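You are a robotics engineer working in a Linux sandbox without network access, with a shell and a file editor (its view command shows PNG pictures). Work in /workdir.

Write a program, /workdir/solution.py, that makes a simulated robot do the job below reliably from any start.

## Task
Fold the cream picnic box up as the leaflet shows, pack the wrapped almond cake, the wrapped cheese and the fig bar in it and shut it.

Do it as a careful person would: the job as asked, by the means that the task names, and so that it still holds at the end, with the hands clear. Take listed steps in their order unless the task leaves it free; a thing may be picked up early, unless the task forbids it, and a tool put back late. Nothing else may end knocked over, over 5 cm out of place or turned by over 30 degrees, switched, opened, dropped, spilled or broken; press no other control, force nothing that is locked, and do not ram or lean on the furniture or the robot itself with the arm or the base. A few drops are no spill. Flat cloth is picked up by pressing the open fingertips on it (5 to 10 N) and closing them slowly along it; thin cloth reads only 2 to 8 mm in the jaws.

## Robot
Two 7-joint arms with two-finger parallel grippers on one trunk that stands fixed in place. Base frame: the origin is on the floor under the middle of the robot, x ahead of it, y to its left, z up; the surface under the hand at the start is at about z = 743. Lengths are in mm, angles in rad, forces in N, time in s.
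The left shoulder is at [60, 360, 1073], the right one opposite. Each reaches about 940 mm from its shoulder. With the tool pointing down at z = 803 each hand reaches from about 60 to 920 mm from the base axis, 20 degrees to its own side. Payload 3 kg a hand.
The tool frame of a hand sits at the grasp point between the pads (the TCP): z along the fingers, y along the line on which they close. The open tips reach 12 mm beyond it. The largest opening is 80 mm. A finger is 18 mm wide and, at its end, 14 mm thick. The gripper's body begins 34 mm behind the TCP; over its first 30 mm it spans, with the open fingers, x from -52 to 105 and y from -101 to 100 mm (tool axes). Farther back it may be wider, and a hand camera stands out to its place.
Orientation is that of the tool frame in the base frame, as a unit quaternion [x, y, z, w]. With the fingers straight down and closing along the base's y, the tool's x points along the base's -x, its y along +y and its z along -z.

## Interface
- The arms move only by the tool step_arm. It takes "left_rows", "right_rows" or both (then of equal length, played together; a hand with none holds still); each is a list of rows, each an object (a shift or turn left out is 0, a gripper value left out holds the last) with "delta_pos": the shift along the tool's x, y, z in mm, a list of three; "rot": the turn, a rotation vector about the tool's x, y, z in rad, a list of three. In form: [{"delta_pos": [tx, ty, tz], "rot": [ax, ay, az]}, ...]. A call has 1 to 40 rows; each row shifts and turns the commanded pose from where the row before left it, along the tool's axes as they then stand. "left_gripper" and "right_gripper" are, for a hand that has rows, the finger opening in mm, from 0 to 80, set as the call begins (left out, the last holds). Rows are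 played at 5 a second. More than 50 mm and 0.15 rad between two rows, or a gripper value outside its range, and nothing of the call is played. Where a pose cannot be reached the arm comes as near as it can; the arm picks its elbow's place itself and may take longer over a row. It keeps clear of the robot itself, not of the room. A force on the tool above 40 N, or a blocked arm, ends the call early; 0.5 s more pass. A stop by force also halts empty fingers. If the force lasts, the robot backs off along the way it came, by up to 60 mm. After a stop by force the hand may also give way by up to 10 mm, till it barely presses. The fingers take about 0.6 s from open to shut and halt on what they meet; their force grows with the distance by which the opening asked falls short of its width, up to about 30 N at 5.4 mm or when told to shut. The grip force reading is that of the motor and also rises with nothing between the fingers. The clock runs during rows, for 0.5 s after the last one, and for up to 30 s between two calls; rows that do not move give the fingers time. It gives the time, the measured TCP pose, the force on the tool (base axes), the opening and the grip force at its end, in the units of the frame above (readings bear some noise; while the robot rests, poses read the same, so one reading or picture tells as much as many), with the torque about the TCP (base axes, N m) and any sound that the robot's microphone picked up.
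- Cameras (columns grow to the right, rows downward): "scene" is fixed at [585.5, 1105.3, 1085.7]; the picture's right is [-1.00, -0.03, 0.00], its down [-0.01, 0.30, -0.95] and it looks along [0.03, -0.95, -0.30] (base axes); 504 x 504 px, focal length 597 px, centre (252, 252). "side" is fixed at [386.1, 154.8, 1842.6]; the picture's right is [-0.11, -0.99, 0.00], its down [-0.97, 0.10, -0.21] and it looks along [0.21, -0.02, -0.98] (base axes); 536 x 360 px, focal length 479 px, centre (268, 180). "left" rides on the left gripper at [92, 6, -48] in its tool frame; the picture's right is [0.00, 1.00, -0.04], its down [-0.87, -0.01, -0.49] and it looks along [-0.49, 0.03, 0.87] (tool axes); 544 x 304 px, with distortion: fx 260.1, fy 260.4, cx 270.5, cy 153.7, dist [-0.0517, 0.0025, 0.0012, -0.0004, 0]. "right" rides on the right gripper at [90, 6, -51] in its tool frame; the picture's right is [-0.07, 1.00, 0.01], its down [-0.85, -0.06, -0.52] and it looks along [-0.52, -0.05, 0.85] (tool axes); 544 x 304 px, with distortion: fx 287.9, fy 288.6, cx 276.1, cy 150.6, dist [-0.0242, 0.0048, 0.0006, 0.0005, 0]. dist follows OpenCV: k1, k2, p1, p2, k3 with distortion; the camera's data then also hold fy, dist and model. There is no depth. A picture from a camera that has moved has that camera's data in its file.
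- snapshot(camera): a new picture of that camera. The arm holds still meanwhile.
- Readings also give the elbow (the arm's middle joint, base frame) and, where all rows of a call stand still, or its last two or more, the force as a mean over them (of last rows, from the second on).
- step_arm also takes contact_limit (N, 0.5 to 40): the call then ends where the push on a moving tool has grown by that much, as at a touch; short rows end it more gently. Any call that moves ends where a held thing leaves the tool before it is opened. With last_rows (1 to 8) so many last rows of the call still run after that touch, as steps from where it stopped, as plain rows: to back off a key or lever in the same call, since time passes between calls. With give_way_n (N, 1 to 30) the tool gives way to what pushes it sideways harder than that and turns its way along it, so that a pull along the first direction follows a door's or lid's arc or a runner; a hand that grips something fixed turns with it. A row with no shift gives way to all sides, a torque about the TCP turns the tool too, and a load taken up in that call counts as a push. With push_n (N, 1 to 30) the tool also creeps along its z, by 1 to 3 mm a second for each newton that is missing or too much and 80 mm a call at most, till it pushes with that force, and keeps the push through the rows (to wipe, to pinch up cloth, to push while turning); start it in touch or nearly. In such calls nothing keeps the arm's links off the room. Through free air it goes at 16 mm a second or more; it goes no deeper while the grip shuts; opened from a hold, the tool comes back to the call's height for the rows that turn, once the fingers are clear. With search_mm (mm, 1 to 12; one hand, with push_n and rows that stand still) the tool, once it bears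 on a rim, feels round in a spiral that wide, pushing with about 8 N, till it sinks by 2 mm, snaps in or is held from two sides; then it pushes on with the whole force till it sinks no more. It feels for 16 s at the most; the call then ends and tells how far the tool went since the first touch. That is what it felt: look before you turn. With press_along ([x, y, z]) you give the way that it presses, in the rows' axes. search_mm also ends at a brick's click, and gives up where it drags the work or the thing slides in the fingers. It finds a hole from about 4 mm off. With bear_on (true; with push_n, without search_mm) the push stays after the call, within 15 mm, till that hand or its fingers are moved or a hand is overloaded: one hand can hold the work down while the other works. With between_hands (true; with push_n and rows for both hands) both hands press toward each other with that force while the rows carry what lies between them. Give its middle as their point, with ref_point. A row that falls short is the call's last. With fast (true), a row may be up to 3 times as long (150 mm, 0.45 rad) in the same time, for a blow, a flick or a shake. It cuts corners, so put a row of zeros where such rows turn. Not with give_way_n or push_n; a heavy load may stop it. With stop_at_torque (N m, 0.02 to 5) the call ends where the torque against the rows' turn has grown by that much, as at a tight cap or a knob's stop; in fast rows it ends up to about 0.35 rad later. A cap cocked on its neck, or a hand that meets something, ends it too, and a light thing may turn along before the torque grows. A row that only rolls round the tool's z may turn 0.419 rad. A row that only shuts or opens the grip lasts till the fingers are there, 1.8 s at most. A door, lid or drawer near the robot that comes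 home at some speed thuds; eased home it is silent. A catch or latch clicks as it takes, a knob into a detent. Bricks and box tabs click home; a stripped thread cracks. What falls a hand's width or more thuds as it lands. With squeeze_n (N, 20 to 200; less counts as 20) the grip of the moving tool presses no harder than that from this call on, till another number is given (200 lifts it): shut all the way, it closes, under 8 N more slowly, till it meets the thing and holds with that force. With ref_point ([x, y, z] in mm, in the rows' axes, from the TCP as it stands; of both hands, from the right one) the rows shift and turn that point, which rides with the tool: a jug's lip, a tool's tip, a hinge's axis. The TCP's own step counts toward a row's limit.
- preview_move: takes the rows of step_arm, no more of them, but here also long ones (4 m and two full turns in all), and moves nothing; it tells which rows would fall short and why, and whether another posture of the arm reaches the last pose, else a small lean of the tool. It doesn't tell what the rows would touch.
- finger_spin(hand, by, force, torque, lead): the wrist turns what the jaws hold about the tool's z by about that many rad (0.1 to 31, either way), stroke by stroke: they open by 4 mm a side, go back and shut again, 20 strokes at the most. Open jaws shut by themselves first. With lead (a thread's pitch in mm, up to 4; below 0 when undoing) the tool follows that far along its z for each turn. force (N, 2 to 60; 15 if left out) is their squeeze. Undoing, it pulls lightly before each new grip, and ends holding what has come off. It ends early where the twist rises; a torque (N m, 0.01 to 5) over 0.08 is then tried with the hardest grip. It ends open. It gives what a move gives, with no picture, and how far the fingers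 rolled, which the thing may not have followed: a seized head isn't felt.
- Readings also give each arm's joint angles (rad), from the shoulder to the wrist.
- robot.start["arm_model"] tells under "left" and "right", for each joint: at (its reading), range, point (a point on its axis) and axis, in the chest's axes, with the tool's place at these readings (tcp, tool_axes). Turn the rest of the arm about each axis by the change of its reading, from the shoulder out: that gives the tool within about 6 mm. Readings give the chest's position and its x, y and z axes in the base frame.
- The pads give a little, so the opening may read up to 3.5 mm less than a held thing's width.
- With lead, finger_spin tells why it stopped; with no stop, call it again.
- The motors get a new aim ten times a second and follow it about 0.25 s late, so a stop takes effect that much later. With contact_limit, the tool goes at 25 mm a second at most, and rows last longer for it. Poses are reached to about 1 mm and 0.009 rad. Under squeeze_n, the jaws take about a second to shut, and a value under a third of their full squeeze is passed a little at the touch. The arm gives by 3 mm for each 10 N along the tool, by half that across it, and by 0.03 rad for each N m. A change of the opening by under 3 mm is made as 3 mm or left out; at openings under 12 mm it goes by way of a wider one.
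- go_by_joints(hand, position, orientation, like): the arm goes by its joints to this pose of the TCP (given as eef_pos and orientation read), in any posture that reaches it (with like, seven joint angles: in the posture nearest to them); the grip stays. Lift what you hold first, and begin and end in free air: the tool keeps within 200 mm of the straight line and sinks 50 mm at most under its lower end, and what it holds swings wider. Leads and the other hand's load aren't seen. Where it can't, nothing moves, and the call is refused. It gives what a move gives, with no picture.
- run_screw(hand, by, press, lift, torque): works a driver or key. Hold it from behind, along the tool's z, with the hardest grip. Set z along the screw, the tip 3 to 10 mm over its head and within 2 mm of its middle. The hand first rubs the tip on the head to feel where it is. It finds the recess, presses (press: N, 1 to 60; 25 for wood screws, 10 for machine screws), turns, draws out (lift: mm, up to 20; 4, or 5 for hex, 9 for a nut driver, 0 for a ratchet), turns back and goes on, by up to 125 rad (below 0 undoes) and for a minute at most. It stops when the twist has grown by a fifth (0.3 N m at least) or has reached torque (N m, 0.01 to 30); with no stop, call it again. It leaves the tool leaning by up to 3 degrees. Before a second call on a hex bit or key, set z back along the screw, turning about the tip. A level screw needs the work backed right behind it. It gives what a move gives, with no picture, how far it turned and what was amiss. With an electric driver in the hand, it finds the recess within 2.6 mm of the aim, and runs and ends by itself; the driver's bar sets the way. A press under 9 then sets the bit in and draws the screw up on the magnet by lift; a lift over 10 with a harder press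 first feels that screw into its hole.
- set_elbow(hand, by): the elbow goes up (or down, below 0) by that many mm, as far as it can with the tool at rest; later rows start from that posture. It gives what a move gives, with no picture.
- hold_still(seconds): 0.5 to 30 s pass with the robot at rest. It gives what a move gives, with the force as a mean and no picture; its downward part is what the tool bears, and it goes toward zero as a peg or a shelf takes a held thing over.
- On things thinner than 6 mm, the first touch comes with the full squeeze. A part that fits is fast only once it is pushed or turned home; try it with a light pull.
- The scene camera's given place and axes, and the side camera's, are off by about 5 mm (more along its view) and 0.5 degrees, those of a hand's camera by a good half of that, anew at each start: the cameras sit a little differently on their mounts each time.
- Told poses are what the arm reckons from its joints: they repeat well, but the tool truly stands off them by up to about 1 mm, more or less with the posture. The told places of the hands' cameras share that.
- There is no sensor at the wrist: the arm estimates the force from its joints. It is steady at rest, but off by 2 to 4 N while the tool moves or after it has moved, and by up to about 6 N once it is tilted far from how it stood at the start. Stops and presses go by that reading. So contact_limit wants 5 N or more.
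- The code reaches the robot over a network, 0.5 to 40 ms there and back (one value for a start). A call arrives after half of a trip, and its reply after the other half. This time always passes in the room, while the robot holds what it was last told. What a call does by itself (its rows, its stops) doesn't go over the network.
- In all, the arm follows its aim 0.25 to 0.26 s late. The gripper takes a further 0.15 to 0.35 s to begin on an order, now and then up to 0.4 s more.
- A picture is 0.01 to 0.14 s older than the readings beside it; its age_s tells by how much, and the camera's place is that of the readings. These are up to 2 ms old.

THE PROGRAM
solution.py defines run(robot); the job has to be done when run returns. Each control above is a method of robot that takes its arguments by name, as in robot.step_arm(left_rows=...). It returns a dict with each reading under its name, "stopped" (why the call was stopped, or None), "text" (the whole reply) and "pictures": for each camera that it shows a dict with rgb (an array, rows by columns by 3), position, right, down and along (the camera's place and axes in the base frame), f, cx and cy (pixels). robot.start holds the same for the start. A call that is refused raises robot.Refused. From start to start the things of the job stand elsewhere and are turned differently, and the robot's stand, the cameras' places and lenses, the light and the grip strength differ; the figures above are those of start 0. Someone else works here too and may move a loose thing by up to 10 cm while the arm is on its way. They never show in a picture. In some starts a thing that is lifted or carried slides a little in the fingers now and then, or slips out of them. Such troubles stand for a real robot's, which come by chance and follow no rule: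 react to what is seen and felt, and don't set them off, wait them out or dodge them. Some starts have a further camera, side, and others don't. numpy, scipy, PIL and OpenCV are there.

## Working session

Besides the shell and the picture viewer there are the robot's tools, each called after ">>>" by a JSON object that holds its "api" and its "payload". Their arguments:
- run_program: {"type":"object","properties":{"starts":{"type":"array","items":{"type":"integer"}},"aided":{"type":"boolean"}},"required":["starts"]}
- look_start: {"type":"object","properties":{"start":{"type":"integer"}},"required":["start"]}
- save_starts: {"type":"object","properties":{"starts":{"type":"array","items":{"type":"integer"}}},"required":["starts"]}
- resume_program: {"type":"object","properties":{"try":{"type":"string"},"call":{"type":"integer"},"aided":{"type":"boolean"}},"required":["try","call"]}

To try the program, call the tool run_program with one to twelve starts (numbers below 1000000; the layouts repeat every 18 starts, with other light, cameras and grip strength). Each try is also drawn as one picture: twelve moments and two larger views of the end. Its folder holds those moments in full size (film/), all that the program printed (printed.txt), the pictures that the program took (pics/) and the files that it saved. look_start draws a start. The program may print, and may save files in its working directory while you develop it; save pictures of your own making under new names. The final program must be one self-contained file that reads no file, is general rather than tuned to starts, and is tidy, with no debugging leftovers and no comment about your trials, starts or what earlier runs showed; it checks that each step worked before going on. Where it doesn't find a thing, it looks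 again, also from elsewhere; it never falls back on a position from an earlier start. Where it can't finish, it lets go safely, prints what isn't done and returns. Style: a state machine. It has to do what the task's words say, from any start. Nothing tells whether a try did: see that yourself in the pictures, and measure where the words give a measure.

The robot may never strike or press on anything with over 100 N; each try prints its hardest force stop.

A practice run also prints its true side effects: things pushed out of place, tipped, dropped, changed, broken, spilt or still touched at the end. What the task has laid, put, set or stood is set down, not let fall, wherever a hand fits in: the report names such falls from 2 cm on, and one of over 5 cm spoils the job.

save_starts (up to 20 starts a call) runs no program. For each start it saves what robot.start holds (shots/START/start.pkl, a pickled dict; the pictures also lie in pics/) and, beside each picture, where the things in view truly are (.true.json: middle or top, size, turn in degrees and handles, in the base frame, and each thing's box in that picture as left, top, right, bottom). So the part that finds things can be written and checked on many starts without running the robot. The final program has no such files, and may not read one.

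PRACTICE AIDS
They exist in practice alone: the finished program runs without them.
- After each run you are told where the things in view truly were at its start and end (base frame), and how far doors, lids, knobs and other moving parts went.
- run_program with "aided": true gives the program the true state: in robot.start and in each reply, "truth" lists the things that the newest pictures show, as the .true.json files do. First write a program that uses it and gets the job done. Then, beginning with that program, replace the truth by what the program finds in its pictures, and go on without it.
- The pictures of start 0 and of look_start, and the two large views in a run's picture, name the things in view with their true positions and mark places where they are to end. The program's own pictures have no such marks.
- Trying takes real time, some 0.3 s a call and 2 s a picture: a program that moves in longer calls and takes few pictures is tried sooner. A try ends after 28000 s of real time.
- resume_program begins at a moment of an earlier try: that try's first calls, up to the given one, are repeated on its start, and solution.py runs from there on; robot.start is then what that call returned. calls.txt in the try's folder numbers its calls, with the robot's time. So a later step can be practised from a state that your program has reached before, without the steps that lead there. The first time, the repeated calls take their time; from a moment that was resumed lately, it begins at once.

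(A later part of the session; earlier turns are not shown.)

```bash
cd /workdir && cat src/e_job.py
```

```text
# ---------------------------------------------------------------- the job

TRAY_PLACE = (500, 305, 3)      # (x, y, yaw) at which both arms reach all round the tray
LID_PLACE = (575, 150, 32)      # the same for the lid
SLOTS = {CAKE: (-34, 32, 90), CHEESE: (38, 32, 90), FIG_BAR: (22, -47, 0)}     # (x, y, yaw) in the tray
BACK_EARS = {"far back ear": 170, "near back ear": 157}         # the angles to push them to
FRONT_EARS = {"near front ear": 125, "far front ear": 125}
RIM_TURN = rot(Z, 180)          # the right hand across the front wall, its camera away from the robot
FRONT_TURN = rot(X, 30) @ rot(Z, 90)        # the right hand along the front wall, leaning away from the lid
LOCKED = {"front": 90, "top": 81, "inner": 98}
CURLED = {"top": 55, "inner": 20}           # the front wall when it has been rolled over and has sprung back
WING_MIDDLE = 254
BOX_ENDS = np.array([(0, FRONT_Y, 0), (0, FLAP_Y, 0)])


class Job:
    """The state machine. Each state is a method that names the next one.

    The find and check states look at how far the job has come and choose the step that is due. The others do that
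    step and hand back to them. After a setback the hands let go, and the box is looked for again."""

    def __init__(self, robot):
        self.arms = Arms(robot)
        self.mounts = {camera: np.zeros(6) for camera in (*HANDS, SCENE)}
        self.lens = {}
        for hand in HANDS:
            picture, (position, axes) = robot.start["pictures"][hand], self.arms.pose(hand)
            self.lens[hand] = (picture["position"] - position) @ axes, picture["along"] @ axes
        self.table_level = {hand: 0.0 for hand in HANDS}
        self.box, self.folds, self.blank_views, self.casts = Frame((570, 190, NOMINAL_TABLE), 0), {}, [], {}
        self.locked = self.folded_up = self.carrying = False
        self.food, self.to_pack, self.room = None, list(SLOTS), {}
        self.state, self.attempt = "find_blank", 0

    def run(self):
        visits = Counter()
        while self.state != "done":
            step = self.state, len(self.to_pack)
            visits[step] += 1
            self.attempt = visits[step]
            if self.attempt > (12 if self.state.startswith(("find", "check", "recover")) else 4):
                self.state = "give_up"
            try:
                self.state = getattr(self, self.state)()
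            except Setback as setback:
                print(f"{self.state}: {setback}")
                self.state = "recover"

    # ---- setbacks

    def let_go(self):
        """Put back what is carried, and draw both hands clear; one that steadies the box goes last."""
        if self.carrying:
            self.carrying = False
            self.arms.go(RIGHT, self.arms.shifted(RIGHT, 70 * Z), self.food.grip(75), step=20, free=True)
            self.set_down(self.food.frame)
        heights = {hand: self.arms.point(hand)[2] - self.box.origin[2] for hand in HANDS}
        if max(heights.values()) < 100 and not self.arms.pinching:
            self.arms.part(35)
        for hand in sorted(HANDS, key=lambda hand: hand in self.arms.pinching):
            self.arms.go(hand, self.arms.aim[hand], gap=max(30, self.arms.gap(hand) + 16), free=True)
            self.arms.withdraw(hand, 40, max(0, 260 - heights[hand]))
        for hand in (RIGHT, LEFT):
            self.arms.go(hand, self.arms.home[hand], free=True)
            self.arms.unwind(hand)

    def recover(self):
        self.let_go()
        if not self.folds:
            return "find_blank"
        self.box_has_moved()
        return "check_lid" if self.locked else "check_tray"

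    def give_up(self):
        undone = [] if self.folded_up else ["folding the box"]
        undone += [f"packing the {name}" for name in self.to_pack] + ["shutting the lid"]
        print("Not done:", ", ".join(undone))
        try:
            self.let_go()
        except Setback as setback:
            print(f"The hands may not be clear: {setback}")
        return "done"

    # ---- looking

    def view(self, camera):
        if camera in HANDS:
            self.arms.wait(0.5)
        return View(camera, self.arms.call("snapshot", camera=camera)["pictures"][camera], self.mounts)

    def look(self, targets, distance, slant):
        """Views for {hand: (point, yaw)}: its camera looks at the point from that distance, slant off the vertical."""
        paths = {}
        for hand, (point, yaw) in targets.items():
            place, along = self.lens[hand]
            axes = rot(Z, yaw) @ rot(Y, np.degrees(np.arccos(along[2])) - slant) @ DOWN
            paths[hand] = [(point - axes @ (place + distance * along), axes)]
        self.arms.move(paths, gap=80, free=True)
        for hand in targets:
            self.arms.unwind(hand)
        return [self.view(hand) for hand in targets]

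    def survey(self, left, right, slant=43):
        """Views from all cameras; each hand looks at (a point of the box, from that yaw)."""
        targets = {hand: (self.box.world(point), yaw) for hand, (point, yaw) in zip(HANDS, (left, right))}
        return self.look(targets, 330, slant) + [self.view(SCENE)]

    def survey_tray(self):
        return self.survey(((0, 60, 0), self.box.yaw - 90), ((0, -60, 0), self.box.yaw + 90))

    def sight(self, views, frame, folds, loose=(), **options):
        sighting = Sighting(views, BOX, frame, folds, loose, **options)
        require(sighting.agreement() > 0.36, "the box does not look as expected")
        self.box, self.folds = sighting.frame, sighting.values

    def measure(self, views, *panels):
        """Update the box's frame and the angles of these panels."""
        unsure = [name for panel in panels for name in carried_by(panel)]
        frame = Sighting(views, BOX, self.box, self.folds, ignored=unsure, reaches=(28, 14, 7, 4)).frame
        folds = dict(self.folds)
        for panel in panels:
            folds.update(likeliest(views, frame, folds, panel, self.guesses(panel)))
        self.sight(views, frame, folds, [panel for panel in panels if not panel.endswith("ear")], reaches=(8, 4, 3))

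    def guesses(self, panel):
        """The angles at which a panel may stand, with those of the panels that it has been folded together with."""
        if panel == "front" and "top" in self.folds:
            rolls = dict.fromkeys(CURLED, 0), CURLED
            return [{"front": angle, **roll} for angle in sweep(35, 70, 2.5) for roll in rolls]
        if panel == "back" and self.folds.get("lid", 0) > 0:
            return [{"back": back, "lid": lid} for back in sweep(0, 90, 10) for lid in sweep(0, 90, 10)]
        return [{panel: angle} for angle in sweep(-7.5, 105, 2.5)]

    def short_of(self, panels, angle):
        return [panel for panel in panels if self.folds.get(panel, 0) < angle]

    def box_has_moved(self):
        """Whether the scene camera shows the box elsewhere; if so, its frame follows."""
        scene = self.view(SCENE)
        here = Sighting([scene], BOX, self.box, self.folds, reaches=(2,))
        best = Sighting([scene], BOX, scan_for_box(scene, self.box, self.folds, 180, 60), self.folds)
        shift = np.linalg.norm(self.box.local(best.frame.world(BOX_ENDS)) - BOX_ENDS, axis=1).max()
        moved = shift > 12 and best.agreement() > max(here.agreement() + 0.2, 0.4)
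        if moved:
            self.box = best.frame
        return moved

    def check_box_in_place(self):
        require(not self.box_has_moved(), "the box has been moved")

    def pinch(self, hand, approach, grip):
        self.arms.go(hand, approach, gap=54, free=True)
        self.check_box_in_place()
        self.arms.go(hand, grip, step=15)
        self.arms.pinch(hand)

    def release(self, hand):
        self.arms.grip(hand, 40)
        self.arms.withdraw(hand, 40, 60)

    # ---- the flat blank

    def find_blank(self):
        def candidates():
            yield self.view(SCENE)
            for y in (230, 120):
                yield from self.look({LEFT: (np.array([600, y, NOMINAL_TABLE]), -20)}, 520, 15)

        for view in candidates():
            frame = scan_for_box(view, Frame((570, 190, NOMINAL_TABLE), 0), {}, 240, 88)
            sighting = Sighting([view], BOX, frame, {}, height_doubt=10)
            if sighting.agreement() > 0.55:
                break
        else:
            raise Setback("the flat box is not to be seen")
        self.box = sighting.frame
        views = self.survey(((0, 110, 0), -90), ((0, -20, 0), 90))
        views += self.survey(((0, 200, 0), -15), ((0, -90, 0), 15), slant=30)
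        self.mounts.update({camera: np.zeros(6) for camera in self.mounts})
        self.sight(views, self.box, {}, height_doubt=10, calibrate=True, reaches=(30, 12, 6, 3))
        for part in (views[:3], views[3:]):
            require(Sighting(part, BOX, self.box, {}, reaches=(2,)).agreement() > 0.6, "the views of the box disagree")
        self.blank_views = views
        self.casts = {camera: card_cast([v for v in views if v.camera == camera], self.box) for camera in self.mounts}
        return "crease_sides" if self.room_between_arms() > 5 else "turn_blank"

    def room_between_arms(self):
        """The angle by which the near side lies to the right of the left arm when that reaches for the far side."""
        x, y = self.box.world((SIDE_X + SIDE_DEPTH, 0, 0))[:2] - SHOULDER[LEFT]
        return self.box.yaw - np.degrees(np.arctan2(y, x))

    def turn_blank(self):
        """Push the lid's end of the blank toward the robot, so that it swings round its other end."""
        squeeze = Squeeze(self.arms, self.box.at((0, 225, 0)), WINGS, self.table_level)
        beside = Stance(squeeze.edge + 8, 5, -12)
        self.arms.go(RIGHT, self.arms.shifted(RIGHT, -120 * Y), free=True)
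        approach = beside._replace(x=60, z=120), beside._replace(z=40)
        self.arms.go(LEFT, *[squeeze.pose(LEFT, stance) for stance in approach], gap=0)
        self.check_box_in_place()
        self.arms.go(LEFT, squeeze.pose(LEFT, beside), step=6)
        self.arms.touch_down(LEFT)
        beside = beside._replace(z=squeeze.contact(LEFT)[2] + 0.9)
        self.arms.go(LEFT, squeeze.pose(LEFT, beside._replace(z=beside.z + 1)))
        turns = sweep(0, 15 - self.room_between_arms(), 1)
        self.arms.go(LEFT, *[squeeze.pose(LEFT, beside, squeeze.frame.swung((0, -370, 0), yaw=a)) for a in turns])
        self.arms.withdraw(LEFT, 40, 100)
        return "find_blank"

    def crease_sides(self):
        """Take the blank by its side edges, carry it to the work place, and squeeze it till both creases buckle."""
        squeeze = Squeeze(self.arms, self.box, SIDES, self.table_level)
        edge = squeeze.edge
        beside = Stance(edge + 6, 4, -2.5)
        self.arms.move({LEFT: [self.box.pose((100, 200, 200))], RIGHT: [self.box.pose((-170, -90, 60))]}, free=True)
        self.arms.go(RIGHT, squeeze.pose(RIGHT, beside._replace(z=20)), step=20)
        self.arms.go(LEFT, self.box.pose((130, 0, 140)), squeeze.pose(LEFT, beside._replace(z=20)), step=25)
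        self.check_box_in_place()
        squeeze.go(beside, step=5, free=True)
        self.arms.touch_down(*HANDS)
        levels = [squeeze.contact(hand)[2] for hand in HANDS]
        self.table_level.update(zip(HANDS, levels - np.mean(levels)))
        squeeze.frame = self.box = self.box.at((0, 0, np.mean(levels)))
        squeeze.go(beside._replace(z=1.8), step=1.5, free=True)
        self.sight(self.blank_views, self.box, {}, calibrate=True, reaches=(6, 3))
        squeeze.frame = self.box
        lifted, held = Stance(edge, 6, -2.5, push=7), Stance(edge, 20, -8, up=12, push=9)
        squeeze.go(beside._replace(z=0.5), Stance(edge + 0.5, 0.5, -2.5), lifted._replace(z=1), lifted, step=1.5)
        # The edges walk up the fingers: the blank hangs on one finger of each hand while the other takes hold deeper.
        squeeze.go(Stance(edge, 6, -2.5, push=7, finger=42, swivel=3),
                   Stance(edge, 28, -2.5, push=7, finger=42, swivel=3, roll=15),
                   Stance(edge, 28, -2.5, push=7, finger=42, roll=15),
                   Stance(edge, 20, -2.5, up=14, push=8, finger=-42, swivel=-3, roll=15),
                   Stance(edge, 28, -2.5, up=14, push=8, finger=-42, swivel=-3, roll=-7),
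                   Stance(edge, 28, -2.5, up=14, push=8, finger=-42, roll=-7),
                   held, step=4, turn=2.3)
        squeeze.check_hold(held)
        squeeze.carry(held, [self.box.toward(TRAY_PLACE, share) for share in sweep(0, 1, 0.1)])
        squeeze.check_hold(held)
        self.box, self.folds = squeeze.frame, dict.fromkeys(SIDES.panels, 36)
        squeeze.go(held._replace(z=16, push=16), squeeze.buckling(18, -8, 270, 24), step=1.5)
        squeeze.go(*[squeeze.buckling(a, (a - 44) / 3, min(330, 15 * a), 24) for a in sweep(20, 62, 3)])
        eased = squeeze.ease(60, 36)
        squeeze.go(eased._replace(x=edge + 5), Stance(edge, 130), step=20)
        return "check_tray"

    # ---- the tray

    def check_tray(self):
        self.measure(self.survey_tray(), *SIDES.panels, *BACK_EARS)
        if len(self.short_of(SIDES.panels, 8)) == 2:
            self.folds = {}
            return "find_blank"
        if self.short_of(SIDES.panels, SIDES.enough) and len(self.short_of(BACK_EARS, 30)) == 2:
            return "raise_sides"
        if not self.box.near(TRAY_PLACE):
            return "move_box"
        if "top" in self.folds and not self.short_of(SIDES.panels, 84):
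            return "straddle_front"
        return "fold_back_ears" if self.short_of(BACK_EARS, 83) else "hold_tray"

    def raise_sides(self):
        squeeze = Squeeze(self.arms, self.box, SIDES, self.table_level)
        self.arms.move({LEFT: [self.box.pose((150, 200, 200))], RIGHT: [self.box.pose((-170, -190, 170))]}, free=True)
        squeeze.hover(self.folds)
        self.check_box_in_place()
        squeeze.nip([self.box.toward(TRAY_PLACE, share) for share in sweep(0, 1, 0.34)])
        self.box = squeeze.frame
        self.folds.update(dict.fromkeys(SIDES.panels, 76))
        squeeze.overfold(66)
        squeeze.go(Stance(135, 25), Stance(140, 130), step=20)
        return "check_tray"

    def side_grip(self, sign, y, tilt, reach=27, lift=0, lean=10):
        """The pose that pinches the far (sign 1) or the near side wall, the camera over the tray."""
        wall = rot(Y, sign * lean)
        point = (sign * SIDE_X, y, CARD / 2 + lift) + wall @ (0, 0, reach)
        return self.box.pose(point, wall @ rot(X, -tilt) @ rot(Z, -90 * sign))

    def near_grip(self, reach=27, **changes):
        return self.side_grip(-1, -60, -10, reach, **changes)

    def far_grip(self, reach=27, **changes):
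        return self.side_grip(1, 60, 15, reach, **changes)

    def rim_grip(self, reach=20, lift=0):
        return self.box.pose((0, RIM_Y, reach + lift), RIM_TURN)

    def carry_box(self, frames):
        """The poses of the right hand that take the box, which it pinches, along these frames."""
        position, axes = self.arms.aim[RIGHT]
< truncated lines 293-441 >
...   self.arms.go(RIGHT, *[self.astride(-99, 17, -12)] * 3, gap=0)
                self.arms.go(RIGHT, self.astride(-97, 18, -4), self.astride(-97, 19, 2), turn=1.5)
                self.arms.wait(3)
                self.arms.go(RIGHT, self.astride(-97, 19, 9), turn=1.2)
            else:
                self.arms.go(RIGHT, self.astride(-97, 19, 4), step=3, turn=3)
                self.arms.grip(RIGHT, 0)
            self.arms.go(RIGHT, self.astride(-98, 18, 0), self.astride(-100, 17, -7), turn=1.2)
            self.arms.grip(RIGHT, 20)
            self.arms.go(RIGHT, self.astride(RIM_Y, 14, 0), self.astride(RIM_Y, 4, 0), step=1.5)
            if self.arms.clicks >= 2:
                break
        require(self.arms.clicks >= 2, "the front wall's tabs have not clicked")
        self.locked = True
        self.folds.update(dict.fromkeys((*SIDES.panels, *FRONT_EARS), 89), **LOCKED)
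        self.arms.grip(RIGHT, 40)
        self.arms.withdraw(RIGHT, 90)
        self.release(LEFT)
        self.measure(self.survey_tray())
        return "move_box"

    # ---- the lid

    def check_lid(self):
        views = self.survey(((0, 220, 60), self.box.yaw - 130), ((0, 60, 30), self.box.yaw + 70))
        swung = self.folds.get("lid", 0) > 0
        self.measure(views, "back", *["lid"] * swung)
        self.measure(views, "flap", *WINGS.panels)
        if not self.box.near(LID_PLACE):
            return "move_box"
        if not self.folded_up:
            if self.folds["back"] < 15 or self.folds["flap"] < 25:
                return "fold_back"
            if self.short_of(WINGS.panels, 12):
                return "crease_wings"
            if self.short_of(WINGS.panels, WINGS.enough):
                return "raise_wings"
        self.folded_up = True
        return "find_food" if self.to_pack else "shut_lid"

    def fold_back(self):
        """Tip the tray so that the flap can be pinched, then fold the back wall and the flap by it."""
        def tipped(share):
            return flat.at((0, 0, 15 * np.sqrt(share))).swung((0, FRONT_Y, 0), pitch=17 * share)

        def flap_grip(back, lid, flap, reach=18, share=0):
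            point = folded("flap", (0, FLAP_Y + reach, CARD / 2), {"back": back, "lid": lid, "flap": flap})
            return tipped(share).pose(point, rot(X, back + lid + flap - 90))

        flat, shares = self.box, sweep(0, 1, 0.07) ** 2
        hanging = self.folds["back"] - 2.7, -2, self.folds["flap"] * (self.folds["flap"] > 12)
        self.pinch(RIGHT, self.rim_grip(90), self.rim_grip())
        tipping = self.carry_box([tipped(s) for s in shares])
        self.arms.go(LEFT, flat.pose((0, 330, 260), rot(X, -45)), flap_grip(*hanging, 110, 1), gap=80, free=True)
        self.arms.go(RIGHT, *tipping)
        self.arms.go(LEFT, flap_grip(*hanging, 18, 1), step=15)
        self.arms.pinch(LEFT)
        self.arms.move({LEFT: [flap_grip(15 - 15 * s, 10 - 10 * s, 0, 19 - s, s) for s in shares[::-1]],
                        RIGHT: tipping[::-1]})
        self.arms.go(LEFT, *[flap_grip(a, 15, -5, 19) for a in sweep(18, 86, 4)])
        self.folds.update(back=26, lid=-2)
        self.arms.wait(3)
        self.arms.go(LEFT, *[flap_grip(a, 10, 0) for a in sweep(85, 45, 5)],
                     *[flap_grip(45, 10, a) for a in sweep(5, 105, 5)])
        self.folds.update(flap=54)
        self.arms.wait(3)
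        self.arms.go(LEFT, *[flap_grip(45, 10, a) for a in sweep(100, 55, 5)],
                     *[flap_grip(a, -2, 54) for a in sweep(51, 27, 3)])
        self.arms.grip(LEFT, 60)
        self.arms.withdraw(LEFT, 85)
        self.release(RIGHT)
        return "check_lid"

    def lid_frames(self, first, last):
        """The frames of the lid, at the middle of its wings, as it swings about the back crease."""
        level = self.box.at((0, WING_MIDDLE, 0))
        return [level.swung((0, BACK_Y - WING_MIDDLE, 0), pitch=pitch) for pitch in sweep(first, last, 2.4)]

    def crease_wings(self):
        """Press the lid flat, which tips the tray up, and squeeze it till the creases of both wings buckle."""
        frames = self.lid_frames(0, self.folds["back"] - 3)
        squeeze = Squeeze(self.arms, frames[0], WINGS, self.table_level)
        edge = squeeze.edge
        # Swivelled, the raised finger of each hand presses the lid flat while the other comes down beside the wing.
        over = Stance(edge + 6, 18, -2.5, up=12, finger=-31, swivel=15, roll=20)
        held = Stance(edge, 16, -8, up=12, push=9, roll=2)
        for hand in HANDS:
            self.arms.go(hand, squeeze.pose(hand, over._replace(z=150, lean=0)), gap=60, free=True)
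        self.check_box_in_place()
        squeeze.go(over._replace(z=80, lean=0), step=25)
        squeeze.go(over, step=6)
        squeeze.go(over._replace(x=edge, push=5), step=2)
        squeeze.go(over._replace(x=edge, push=5, swivel=0),
                   Stance(edge, 14, -2.5, up=12, push=5, finger=-43, swivel=-10, roll=20),
                   Stance(edge, 14, -2.5, up=12, push=5, finger=-43, swivel=-10, roll=6),
                   Stance(edge, 14, -2.5, up=12, push=6, finger=-43, roll=6),
                   held, step=4, turn=2.5)
        squeeze.check_hold(held)
        bent = squeeze.buckling(16, -9, 310, 22)
        squeeze.go(Stance(edge, 13, -9, up=12, push=16), bent, step=1.5)
        squeeze.go(*[bent._replace(push=push) for push in (25, 27, 27)])
        squeeze.go(*[squeeze.buckling(a, (a - 45) / 3, 310, 27) for a in (*sweep(17, 32, 1), *sweep(35, 62, 3))])
        self.folds.update(dict.fromkeys(WINGS.panels, 36))
        eased = squeeze.ease(60, 48)
        squeeze.carry(eased, frames)
        squeeze.go(eased._replace(x=edge + 5, z=eased.z - 5), Stance(edge + 5, 130), step=15)
        return "check_lid"

    def raise_wings(self):
        frames = self.lid_frames(self.folds["back"] - 1.5, 0)
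        squeeze = Squeeze(self.arms, frames[0], WINGS, self.table_level)
        self.arms.go(LEFT, frames[0].pose((150, 30, 170)), free=True)
        squeeze.hover(self.folds)
        self.check_box_in_place()
        squeeze.nip(frames)
        self.folds.update(dict.fromkeys(WINGS.panels, 88))
        squeeze.overfold(108)
        squeeze.carry(squeeze.pushing(108, 0), frames[:0:-1])
        squeeze.go(Stance(125, 25, 10), Stance(140, 130), step=15)
        return "check_lid"

    # ---- packing

    def find_food(self):
        """Find the next food; one that lies too close to another for the fingers waits for a later turn."""
        def next_food():
            return max(self.to_pack, key=lambda name: min(self.room.get(name, 2), 2))

        name, table, views = next_food(), self.box.origin[2], []
        self.arms.go(LEFT, self.box.pose((100, 330, 260)), free=True)
        for x, y, yaw in ((620, -170, 0), (600, -230, 70), (550, -380, -20), (560, 100, 60)):
            views += self.look({RIGHT: (np.array([x, y, table]), yaw)}, 420, 25)
            frame, score = spot_food(name, views, self.casts, table)
            if score > 0.75:
                break
        require(score > 0.3, f"the {name} is not to be seen")
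        views = [self.look({RIGHT: (frame.origin, yaw)}, 230, 35)[0] for yaw in (-30, 30, 95)]
        foods = {other: Food(other, views, self.casts, table) for other in SLOTS}
        self.food = foods.pop(name)
        if not self.food.found:
            return "find_food"
        self.room[name] = self.food.choose_grip([food for food in foods.values() if food.found])
        return "pick_food" if next_food() == name else "find_food"

    def jaws_press(self):
        """Whether the grip force, which reads noisily, is enough to lift a food; each attempt asks for more."""
        forces = [self.arms.grip_force(RIGHT)]
        while len(forces) < 5 and np.mean(forces) > 0.25:
            self.arms.wait(0.5)
            forces.append(self.arms.grip_force(RIGHT))
        return np.mean(forces) > LEAST_GRIP[self.food.name] + 0.2 * (self.attempt - 1)

    def grip_gently(self):
        """Close in tiny steps till the jaws just press, also with the food lifted: a millimetre more would crush it.

        The jaws make no small moves, so they open again before each step. The cake is too soft to be felt for sure,
        so they close on it only as far as its width allows."""
        deepest = 0.7 + 0.3 * self.attempt if self.food.name == CAKE else 4
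        for gap in np.arange(self.food.loose_gap() - 6, self.food.width - deepest, -0.2):
            self.arms.go(RIGHT, self.food.grip(GRIP_HEIGHT), step=3, gap=gap + 4.5)
            self.arms.grip(RIGHT, gap)
            if self.jaws_press():
                self.arms.go(RIGHT, self.food.grip(GRIP_HEIGHT + 4), step=3)
                if self.jaws_press():
                    break

    def pick_food(self):
        food = self.food
        self.arms.go(RIGHT, food.grip(100), food.grip(50), free=True)
        view = self.view(RIGHT)
        if food.likeness(view, food.frame) < 0.4:
            return self.leave_food("has been moved")
        food.refit(view)
        self.arms.go(RIGHT, food.grip(30), gap=food.loose_gap(), free=True)
        if food.likeness(self.view(RIGHT), food.frame) < 0.4:
            return self.leave_food("has been moved")
        self.arms.go(RIGHT, food.grip(13), step=3)
        if self.arms.lag(RIGHT) > 2.5:
            self.room[food.name] = -np.inf
            return self.leave_food("has no room for the fingers")
        self.grip_gently()
        self.arms.go(RIGHT, food.grip(24), step=4)
        self.arms.wait(1)
        view = self.view(RIGHT)
        if food.likeness(view, food.held(self.arms.pose(RIGHT))) < max(0.25, food.likeness(view, food.frame)):
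            return self.leave_food("has not come up")
        self.carrying = True
        return "place_food"

    def leave_food(self, reason):
        print(f"The {self.food.name} {reason}.")
        self.carrying = False
        self.arms.grip(RIGHT, max(self.arms.gap(RIGHT), self.food.loose_gap()))
        self.arms.withdraw(RIGHT, 100)
        return "find_food"

    def set_down(self, frame):
        self.arms.go(RIGHT, self.food.grip(28, frame), step=15, free=True)
        self.arms.go(RIGHT, self.food.grip(GRIP_HEIGHT + 1, frame), step=4)
        self.arms.grip(RIGHT, self.arms.gap(RIGHT) + 8)
        self.carrying = False
        self.arms.withdraw(RIGHT, 85)

    def place_food(self):
        food, (x, y, yaw) = self.food, SLOTS[self.food.name]
        slot = Frame(self.box.world((x, y, CARD)), self.box.yaw + yaw)
        above = food.grip(75, slot)
        self.arms.go(RIGHT, self.arms.shifted(RIGHT, Z * (above[0] - self.arms.aim[RIGHT][0])), above, step=20, turn=6)
        if self.box_has_moved():
            return "place_food"
        if food.likeness(self.view(RIGHT), food.held(self.arms.pose(RIGHT))) < 0.25:
            return self.leave_food("has slipped")
        self.set_down(slot)
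        if food.likeness(self.view(RIGHT), slot) < 0.25:
            return self.leave_food("is not in its place")
        self.to_pack.remove(food.name)
        self.room.clear()
        return "find_food" if self.to_pack else "check_lid"

    # ---- shutting

    def shut_lid(self):
        """Swing the lid over with the left hand, tuck the flap in with the right, and press the lid home."""
        def bends(swing, flap=0):
            back = min(90, swing - np.interp(swing, (24, 98), (-2, 8)))
            return {"back": back, "lid": swing - back, "flap": flap}

        def on_lid(swing, reach, off=0):
            return folded("lid", (0, LID_Y + reach, -off), bends(swing))

        def hooking(swing, reach=173, tilt=None):
            tilt = tilt or np.interp(swing, (24, 90, 120, 150), (58, 10, 10, 36))
            off = 20 * np.tan(np.radians(max(0, 90 - swing - tilt)))
            return self.box.pose(on_lid(swing, reach, off), rot(X, -tilt), (0, 40, 12))

        def pressing(swing, tilt=None):
            """One finger presses on the lid; without a tilt given, the other stands behind the back wall."""
            point = on_lid(swing, 70)
            tilt = tilt or np.degrees(np.arccos((BACK_Y + 2 - point[1]) / 80))
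            return self.box.pose(point, rot(X, -tilt), (0, -40, 12))

        def in_front(y, z):
            return self.box.pose((0, y, z), FRONT_TURN, (-FINGER_HALF, 0, 12))

        def tucking(swing, flap):
            reach = min(30, on_lid(swing, FLAP_Y - LID_Y, -CARD / 2)[2] - 71)
            return in_front(*folded("flap", (0, FLAP_Y + reach, 0), bends(swing, flap))[1:])

        below = np.clip(self.folds["back"] - 8, 12, 17)
        self.arms.go(RIGHT, in_front(-150, 110), gap=60, free=True)
        self.arms.lower_elbow(RIGHT, self.box.origin[2] + 350)
        self.arms.go(RIGHT, in_front(-135, 75), free=True)
        self.check_box_in_place()
        self.arms.go(RIGHT, in_front(-120, 42), in_front(FRONT_Y - 3, 42), step=10)
        self.arms.go(LEFT, self.box.pose((0, 400, 260), rot(X, -30)), hooking(below, 260), gap=80, free=True)
        self.check_box_in_place()
        self.arms.go(LEFT, hooking(below), step=20)
        self.arms.go(LEFT, *[hooking(a) for a in sweep(below + 3, 120, 3.5)])
        self.folds.update(back=52, lid=45)
        self.arms.go(RIGHT, in_front(-170, 50), in_front(-190, 115), step=25)
        self.arms.go(LEFT, *[hooking(a) for a in sweep(123, 150, 3)])
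        self.arms.go(LEFT, hooking(150, 95), hooking(150, 90, 27), pressing(150, 27), step=10)
        self.arms.go(LEFT, pressing(150), pressing(156), pressing(161), step=4, turn=3)
        self.arms.go(RIGHT, tucking(161, 30), step=20)
        self.arms.go(RIGHT, *[tucking(161, a) for a in sweep(36, 102, 6)])
        swings = sweep(162, 171, 1)
        self.arms.move({LEFT: [pressing(a) for a in swings], RIGHT: [tucking(a, 102) for a in swings]})
        self.arms.go(RIGHT, in_front(-110, 75), in_front(-110, 110), step=8)
        self.arms.go(LEFT, *[pressing(a) for a in sweep(172, 179, 1)])
        self.press_lid()
        self.arms.withdraw(LEFT, 60, 100)
        return "check_shut"

    def press_lid(self):
        def over_flap(z):
            return self.box.pose((0, -78, z), FRONT_TURN, (FINGER_HALF, 0, 12))

        self.arms.go(RIGHT, over_flap(100), gap=60, step=20, free=True)
        self.arms.go(RIGHT, over_flap(66), step=10)
        self.arms.go(RIGHT, over_flap(52), step=2)
        self.arms.wait(4)
        self.arms.go(RIGHT, over_flap(70), step=10)
        self.arms.withdraw(RIGHT, 100)
        return "check_shut"

    def check_shut(self):
        views, folds = self.survey_tray(), {**self.folds, "back": 88, "lid": 92, "flap": 87}
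        folds.update(likeliest(views, self.box, folds, "lid", self.guesses("lid")))
        shut = Sighting(views, BOX, self.box, folds, ["lid"], reaches=(20, 10, 5, 3))
        if shut.agreement() < 0.65 or shut.values["lid"] < 78:
            return "check_lid"
        return "done" if shut.values["lid"] > 87 else "press_lid"


def run(robot):
    Job(robot).run()
```

```bash
cd /workdir && sed -n 288,445p src/e_job.py
```

```text
        return self.box.pose((0, RIM_Y, reach + lift), RIM_TURN)

    def carry_box(self, frames):
        """The poses of the right hand that take the box, which it pinches, along these frames."""
        position, axes = self.arms.aim[RIGHT]
        return [(frame.world(self.box.local(position)), frame.axes @ self.box.axes.T @ axes) for frame in frames]

    def move_box(self):
        place, grip = (LID_PLACE, self.rim_grip) if self.locked else (TRAY_PLACE, self.near_grip)
        self.arms.go(LEFT, self.arms.shifted(LEFT, 100 * Y + 40 * Z), free=True)
        self.pinch(RIGHT, grip(100), grip())
        frames = [self.box.toward(place, share) for share in sweep(0, 1, 0.1)]
        self.arms.go(RIGHT, *self.carry_box([frame.at(3 * Z) for frame in frames] + frames[-1:]), step=12, turn=2.5)
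        self.box = frames[-1]
        self.release(RIGHT)
        return "check_lid" if self.locked else "check_tray"

    def fold_ear(self, hand, ear, top):
        """Sweep an ear inward past square with the shut fingers, and let its crease set."""
        side, _, (_, end, _), _ = PANELS[ear]
        sign, wall = PANELS[side][2][0], self.folds[side]
        wall_is_free = sign == end

        def behind(angle, lift=0):
            """The fingers lean with a free wall and slide toward it, lest they push it upright and drive the ear into
            the floor. They turn a narrow flank to such a wall, and to the leaflet on the far side."""
            if wall_is_free:
                height, yaw = 18, 15
                reach, lean = np.interp(angle, (15, 90), (52, 29)), np.interp(angle, (95, 135), (14, 0))
            else:
                height, yaw = 30, np.interp(angle, (-25, 60), (20, 90)) if sign > 0 else -90
                reach, lean = 36, 0
            x = SIDE_X + (height - CARD) * cosd(wall) + 15 * cosd(angle) - reach * sind(angle)
            y = EAR_Y + reach * cosd(angle) + 15 * sind(angle)
            turn = rot(Y, sign * lean) @ rot(X, -10 * end) @ rot(Z, yaw)
            return self.box.pose((sign * x, end * y, height + lift), turn)

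        self.arms.go(hand, behind(-30, 70), gap=0, free=True)
        self.arms.go(hand, *[behind(a) for a in sweep(-30, top, 8)], step=20)
        self.folds[ear] = 0.575 * top
        self.arms.wait(4)
        self.arms.go(hand, *[behind(a) for a in sweep(top, 50, 18)], behind(50, 80), step=20)

    def fold_back_ears(self):
        self.pinch(RIGHT, self.near_grip(110), self.near_grip())
        for ear in self.short_of(BACK_EARS, 83):
            self.fold_ear(LEFT, ear, BACK_EARS[ear])
        self.release(RIGHT)
        return "check_tray"

    # ---- the front wall

    def hold_tray(self):
        self.pinch(LEFT, self.far_grip(110), self.far_grip())
        self.folds["far side"] = 80
        return "check_front" if "front" in self.folds else "fold_front_ears"

    def check_front(self):
        target = self.box.world((-20, -110, 30))
        views = [self.look({RIGHT: (target, self.box.yaw + yaw)}, 290, 40)[0] for yaw in (90, 20)]
        self.measure(views + [self.view(SCENE)], "front", *FRONT_EARS)
        if self.folds["front"] > 35:
            return "roll_front"
        return "fold_front_ears" if self.short_of(FRONT_EARS, 58) else "raise_front"

    def fold_front_ears(self):
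        for ear in self.short_of(FRONT_EARS, 58):
            self.fold_ear(RIGHT, ear, FRONT_EARS[ear])
        return "check_front"

    def raise_front(self):
        """Lift the tray by its far wall, slip a finger under the front wall's edge and swing it up."""
        def pad(y, z):
            return self.box.pose((55, y, z), rot(X, 25), (0, -22, -4))

        def under(angle, reach):
            return pad(*folded("front", (0, FRONT_Y - reach, 0), {"front": angle})[1:])

        self.arms.go(RIGHT, pad(-226, 100), gap=44, free=True)
        self.arms.go(LEFT, self.far_grip(lift=32), step=6)
        self.arms.go(RIGHT, pad(-226, 26), step=12)
        self.arms.go(RIGHT, pad(-211, 26), step=5)
        self.arms.move({LEFT: [self.far_grip(lift=lift) for lift in np.linspace(32, 0, 8)],
                        RIGHT: [under(a, 109) for a in np.linspace(14, 22, 8)]})
        self.arms.go(RIGHT, *[under(a, 107) for a in sweep(25, 92, 4)])
        self.folds.update(front=48)
        self.arms.wait(3)
        self.arms.go(RIGHT, *[under(a, 108) for a in sweep(88, 46, 6)], pad(-190, 76), pad(-200, 130))
        return "check_front"

    def roll_front(self):
        """Push the front wall up and roll it over, one finger keeping the near side wall upright."""
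        def straddle(x, y, z, tilt):
            turn = rot(Z, 40) @ rot(X, -tilt)
            return self.box.pose((x + 80 * sind(40) * cosd(tilt), y, z), turn, (-FINGER_HALF, -40, 12))

        def rising(angle):
            tilt = np.interp(angle, (50, 80), (20, 37))
            return straddle(-128, -110 - 109 * cosd(angle), 109 * sind(angle) - 14, tilt)

        def rolling(angle):
            reach = np.interp(angle, (50, 95), (43, 55))
            _, y, z = folded("top", (0, TOP_Y - reach, 0), {"front": 90, "top": angle})
            return straddle(-99.3, y, z, max(2, np.degrees(np.arcsin((z - 46) / 80))))

        self.arms.move({LEFT: [self.far_grip(lean=1)], RIGHT: [straddle(-128, -205, 150, 20)]}, step=25)
        self.arms.go(RIGHT, straddle(-128, -205, 66, 20), step=25, free=True)
        if self.folds.get("top"):
            over_curl = (-128, -142, 52), (-99.3, -142, 52), (-99.3, -90, 53), (-99.3, -72, 48), (-99.3, -56, 35)
            self.arms.go(RIGHT, *[straddle(*point, 5) for point in over_curl], step=5)
        else:
            self.arms.go(RIGHT, *[rising(a) for a in sweep(50, 90, 5)], straddle(-128, -106, 95, 37))
            self.arms.go(RIGHT, straddle(-99, -104, 95, 37), step=5)
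            self.folds.update(CURLED)
            self.arms.go(RIGHT, *[rolling(a) for a in sweep(6, 102, 6)])

        position, axes = self.arms.aim[RIGHT]
        x, y, z = self.box.local(position + axes @ (0, -46.5, 12))

        def pinning(yaw, gap=80):
            return self.box.pose((x, y, z), rot(Z, yaw), (0, -gap / 2 - 6.5, 12))

        self.arms.go(RIGHT, *[pinning(yaw) for yaw in sweep(47, 180, 7.5)])
        for gap in np.linspace(80, y + 98, 7)[1:]:
            self.arms.go(RIGHT, pinning(180, gap), gap=gap)
        self.arms.go(RIGHT, self.astride(y / 2 - 59, 31, 0), step=3)
        self.arms.go(RIGHT, self.astride(-94, 22, 0), gap=30)
        return "lock_front"

    def astride(self, y, z, tilt):
        """The pose with a finger on either side of the rolled wall."""
        return self.box.pose((-50, y, z), rot(X, tilt) @ RIM_TURN)

    def straddle_front(self):
        """Take hold again of a front wall that has stayed rolled over, and so keeps both sides upright."""
        self.folds.update(LOCKED)
        self.pinch(LEFT, self.far_grip(110, lean=1), self.far_grip(lean=1))
        self.arms.go(RIGHT, self.astride(RIM_Y, 100, 0), gap=50, free=True)
        self.arms.go(RIGHT, self.astride(RIM_Y, 24, 0), step=15)
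        return "lock_front"

    def get_past_rim(self):
        """Lift a finger that has caught on the rim, and come down to the same aim leaning away from it."""
        self.arms.go(RIGHT, self.astride(-95, 36, 3), self.astride(-96, 20, 3), self.arms.aim[RIGHT], step=3, turn=3)
        require(self.arms.lag(RIGHT) < 7, "the fingers have caught on the rim")

    def lock_front(self):
        """Pinch the rolled wall and rock the hand: forward lifts the tabs over their slots, back drives them in."""
        for lift_first in (True, False, False, True, False):
            if lift_first:
                self.arms.go(RIGHT, self.astride(-96, 17, -12), step=3, turn=3)
                if self.arms.lag(RIGHT) > 7:
                    self.get_past_rim()
                self.arms.go(RIGHT, *[self.astride(-99, 17, -12)] * 3, gap=0)
                self.arms.go(RIGHT, self.astride(-97, 18, -4), self.astride(-97, 19, 2), turn=1.5)
                self.arms.wait(3)
                self.arms.go(RIGHT, self.astride(-97, 19, 9), turn=1.2)
            else:
```

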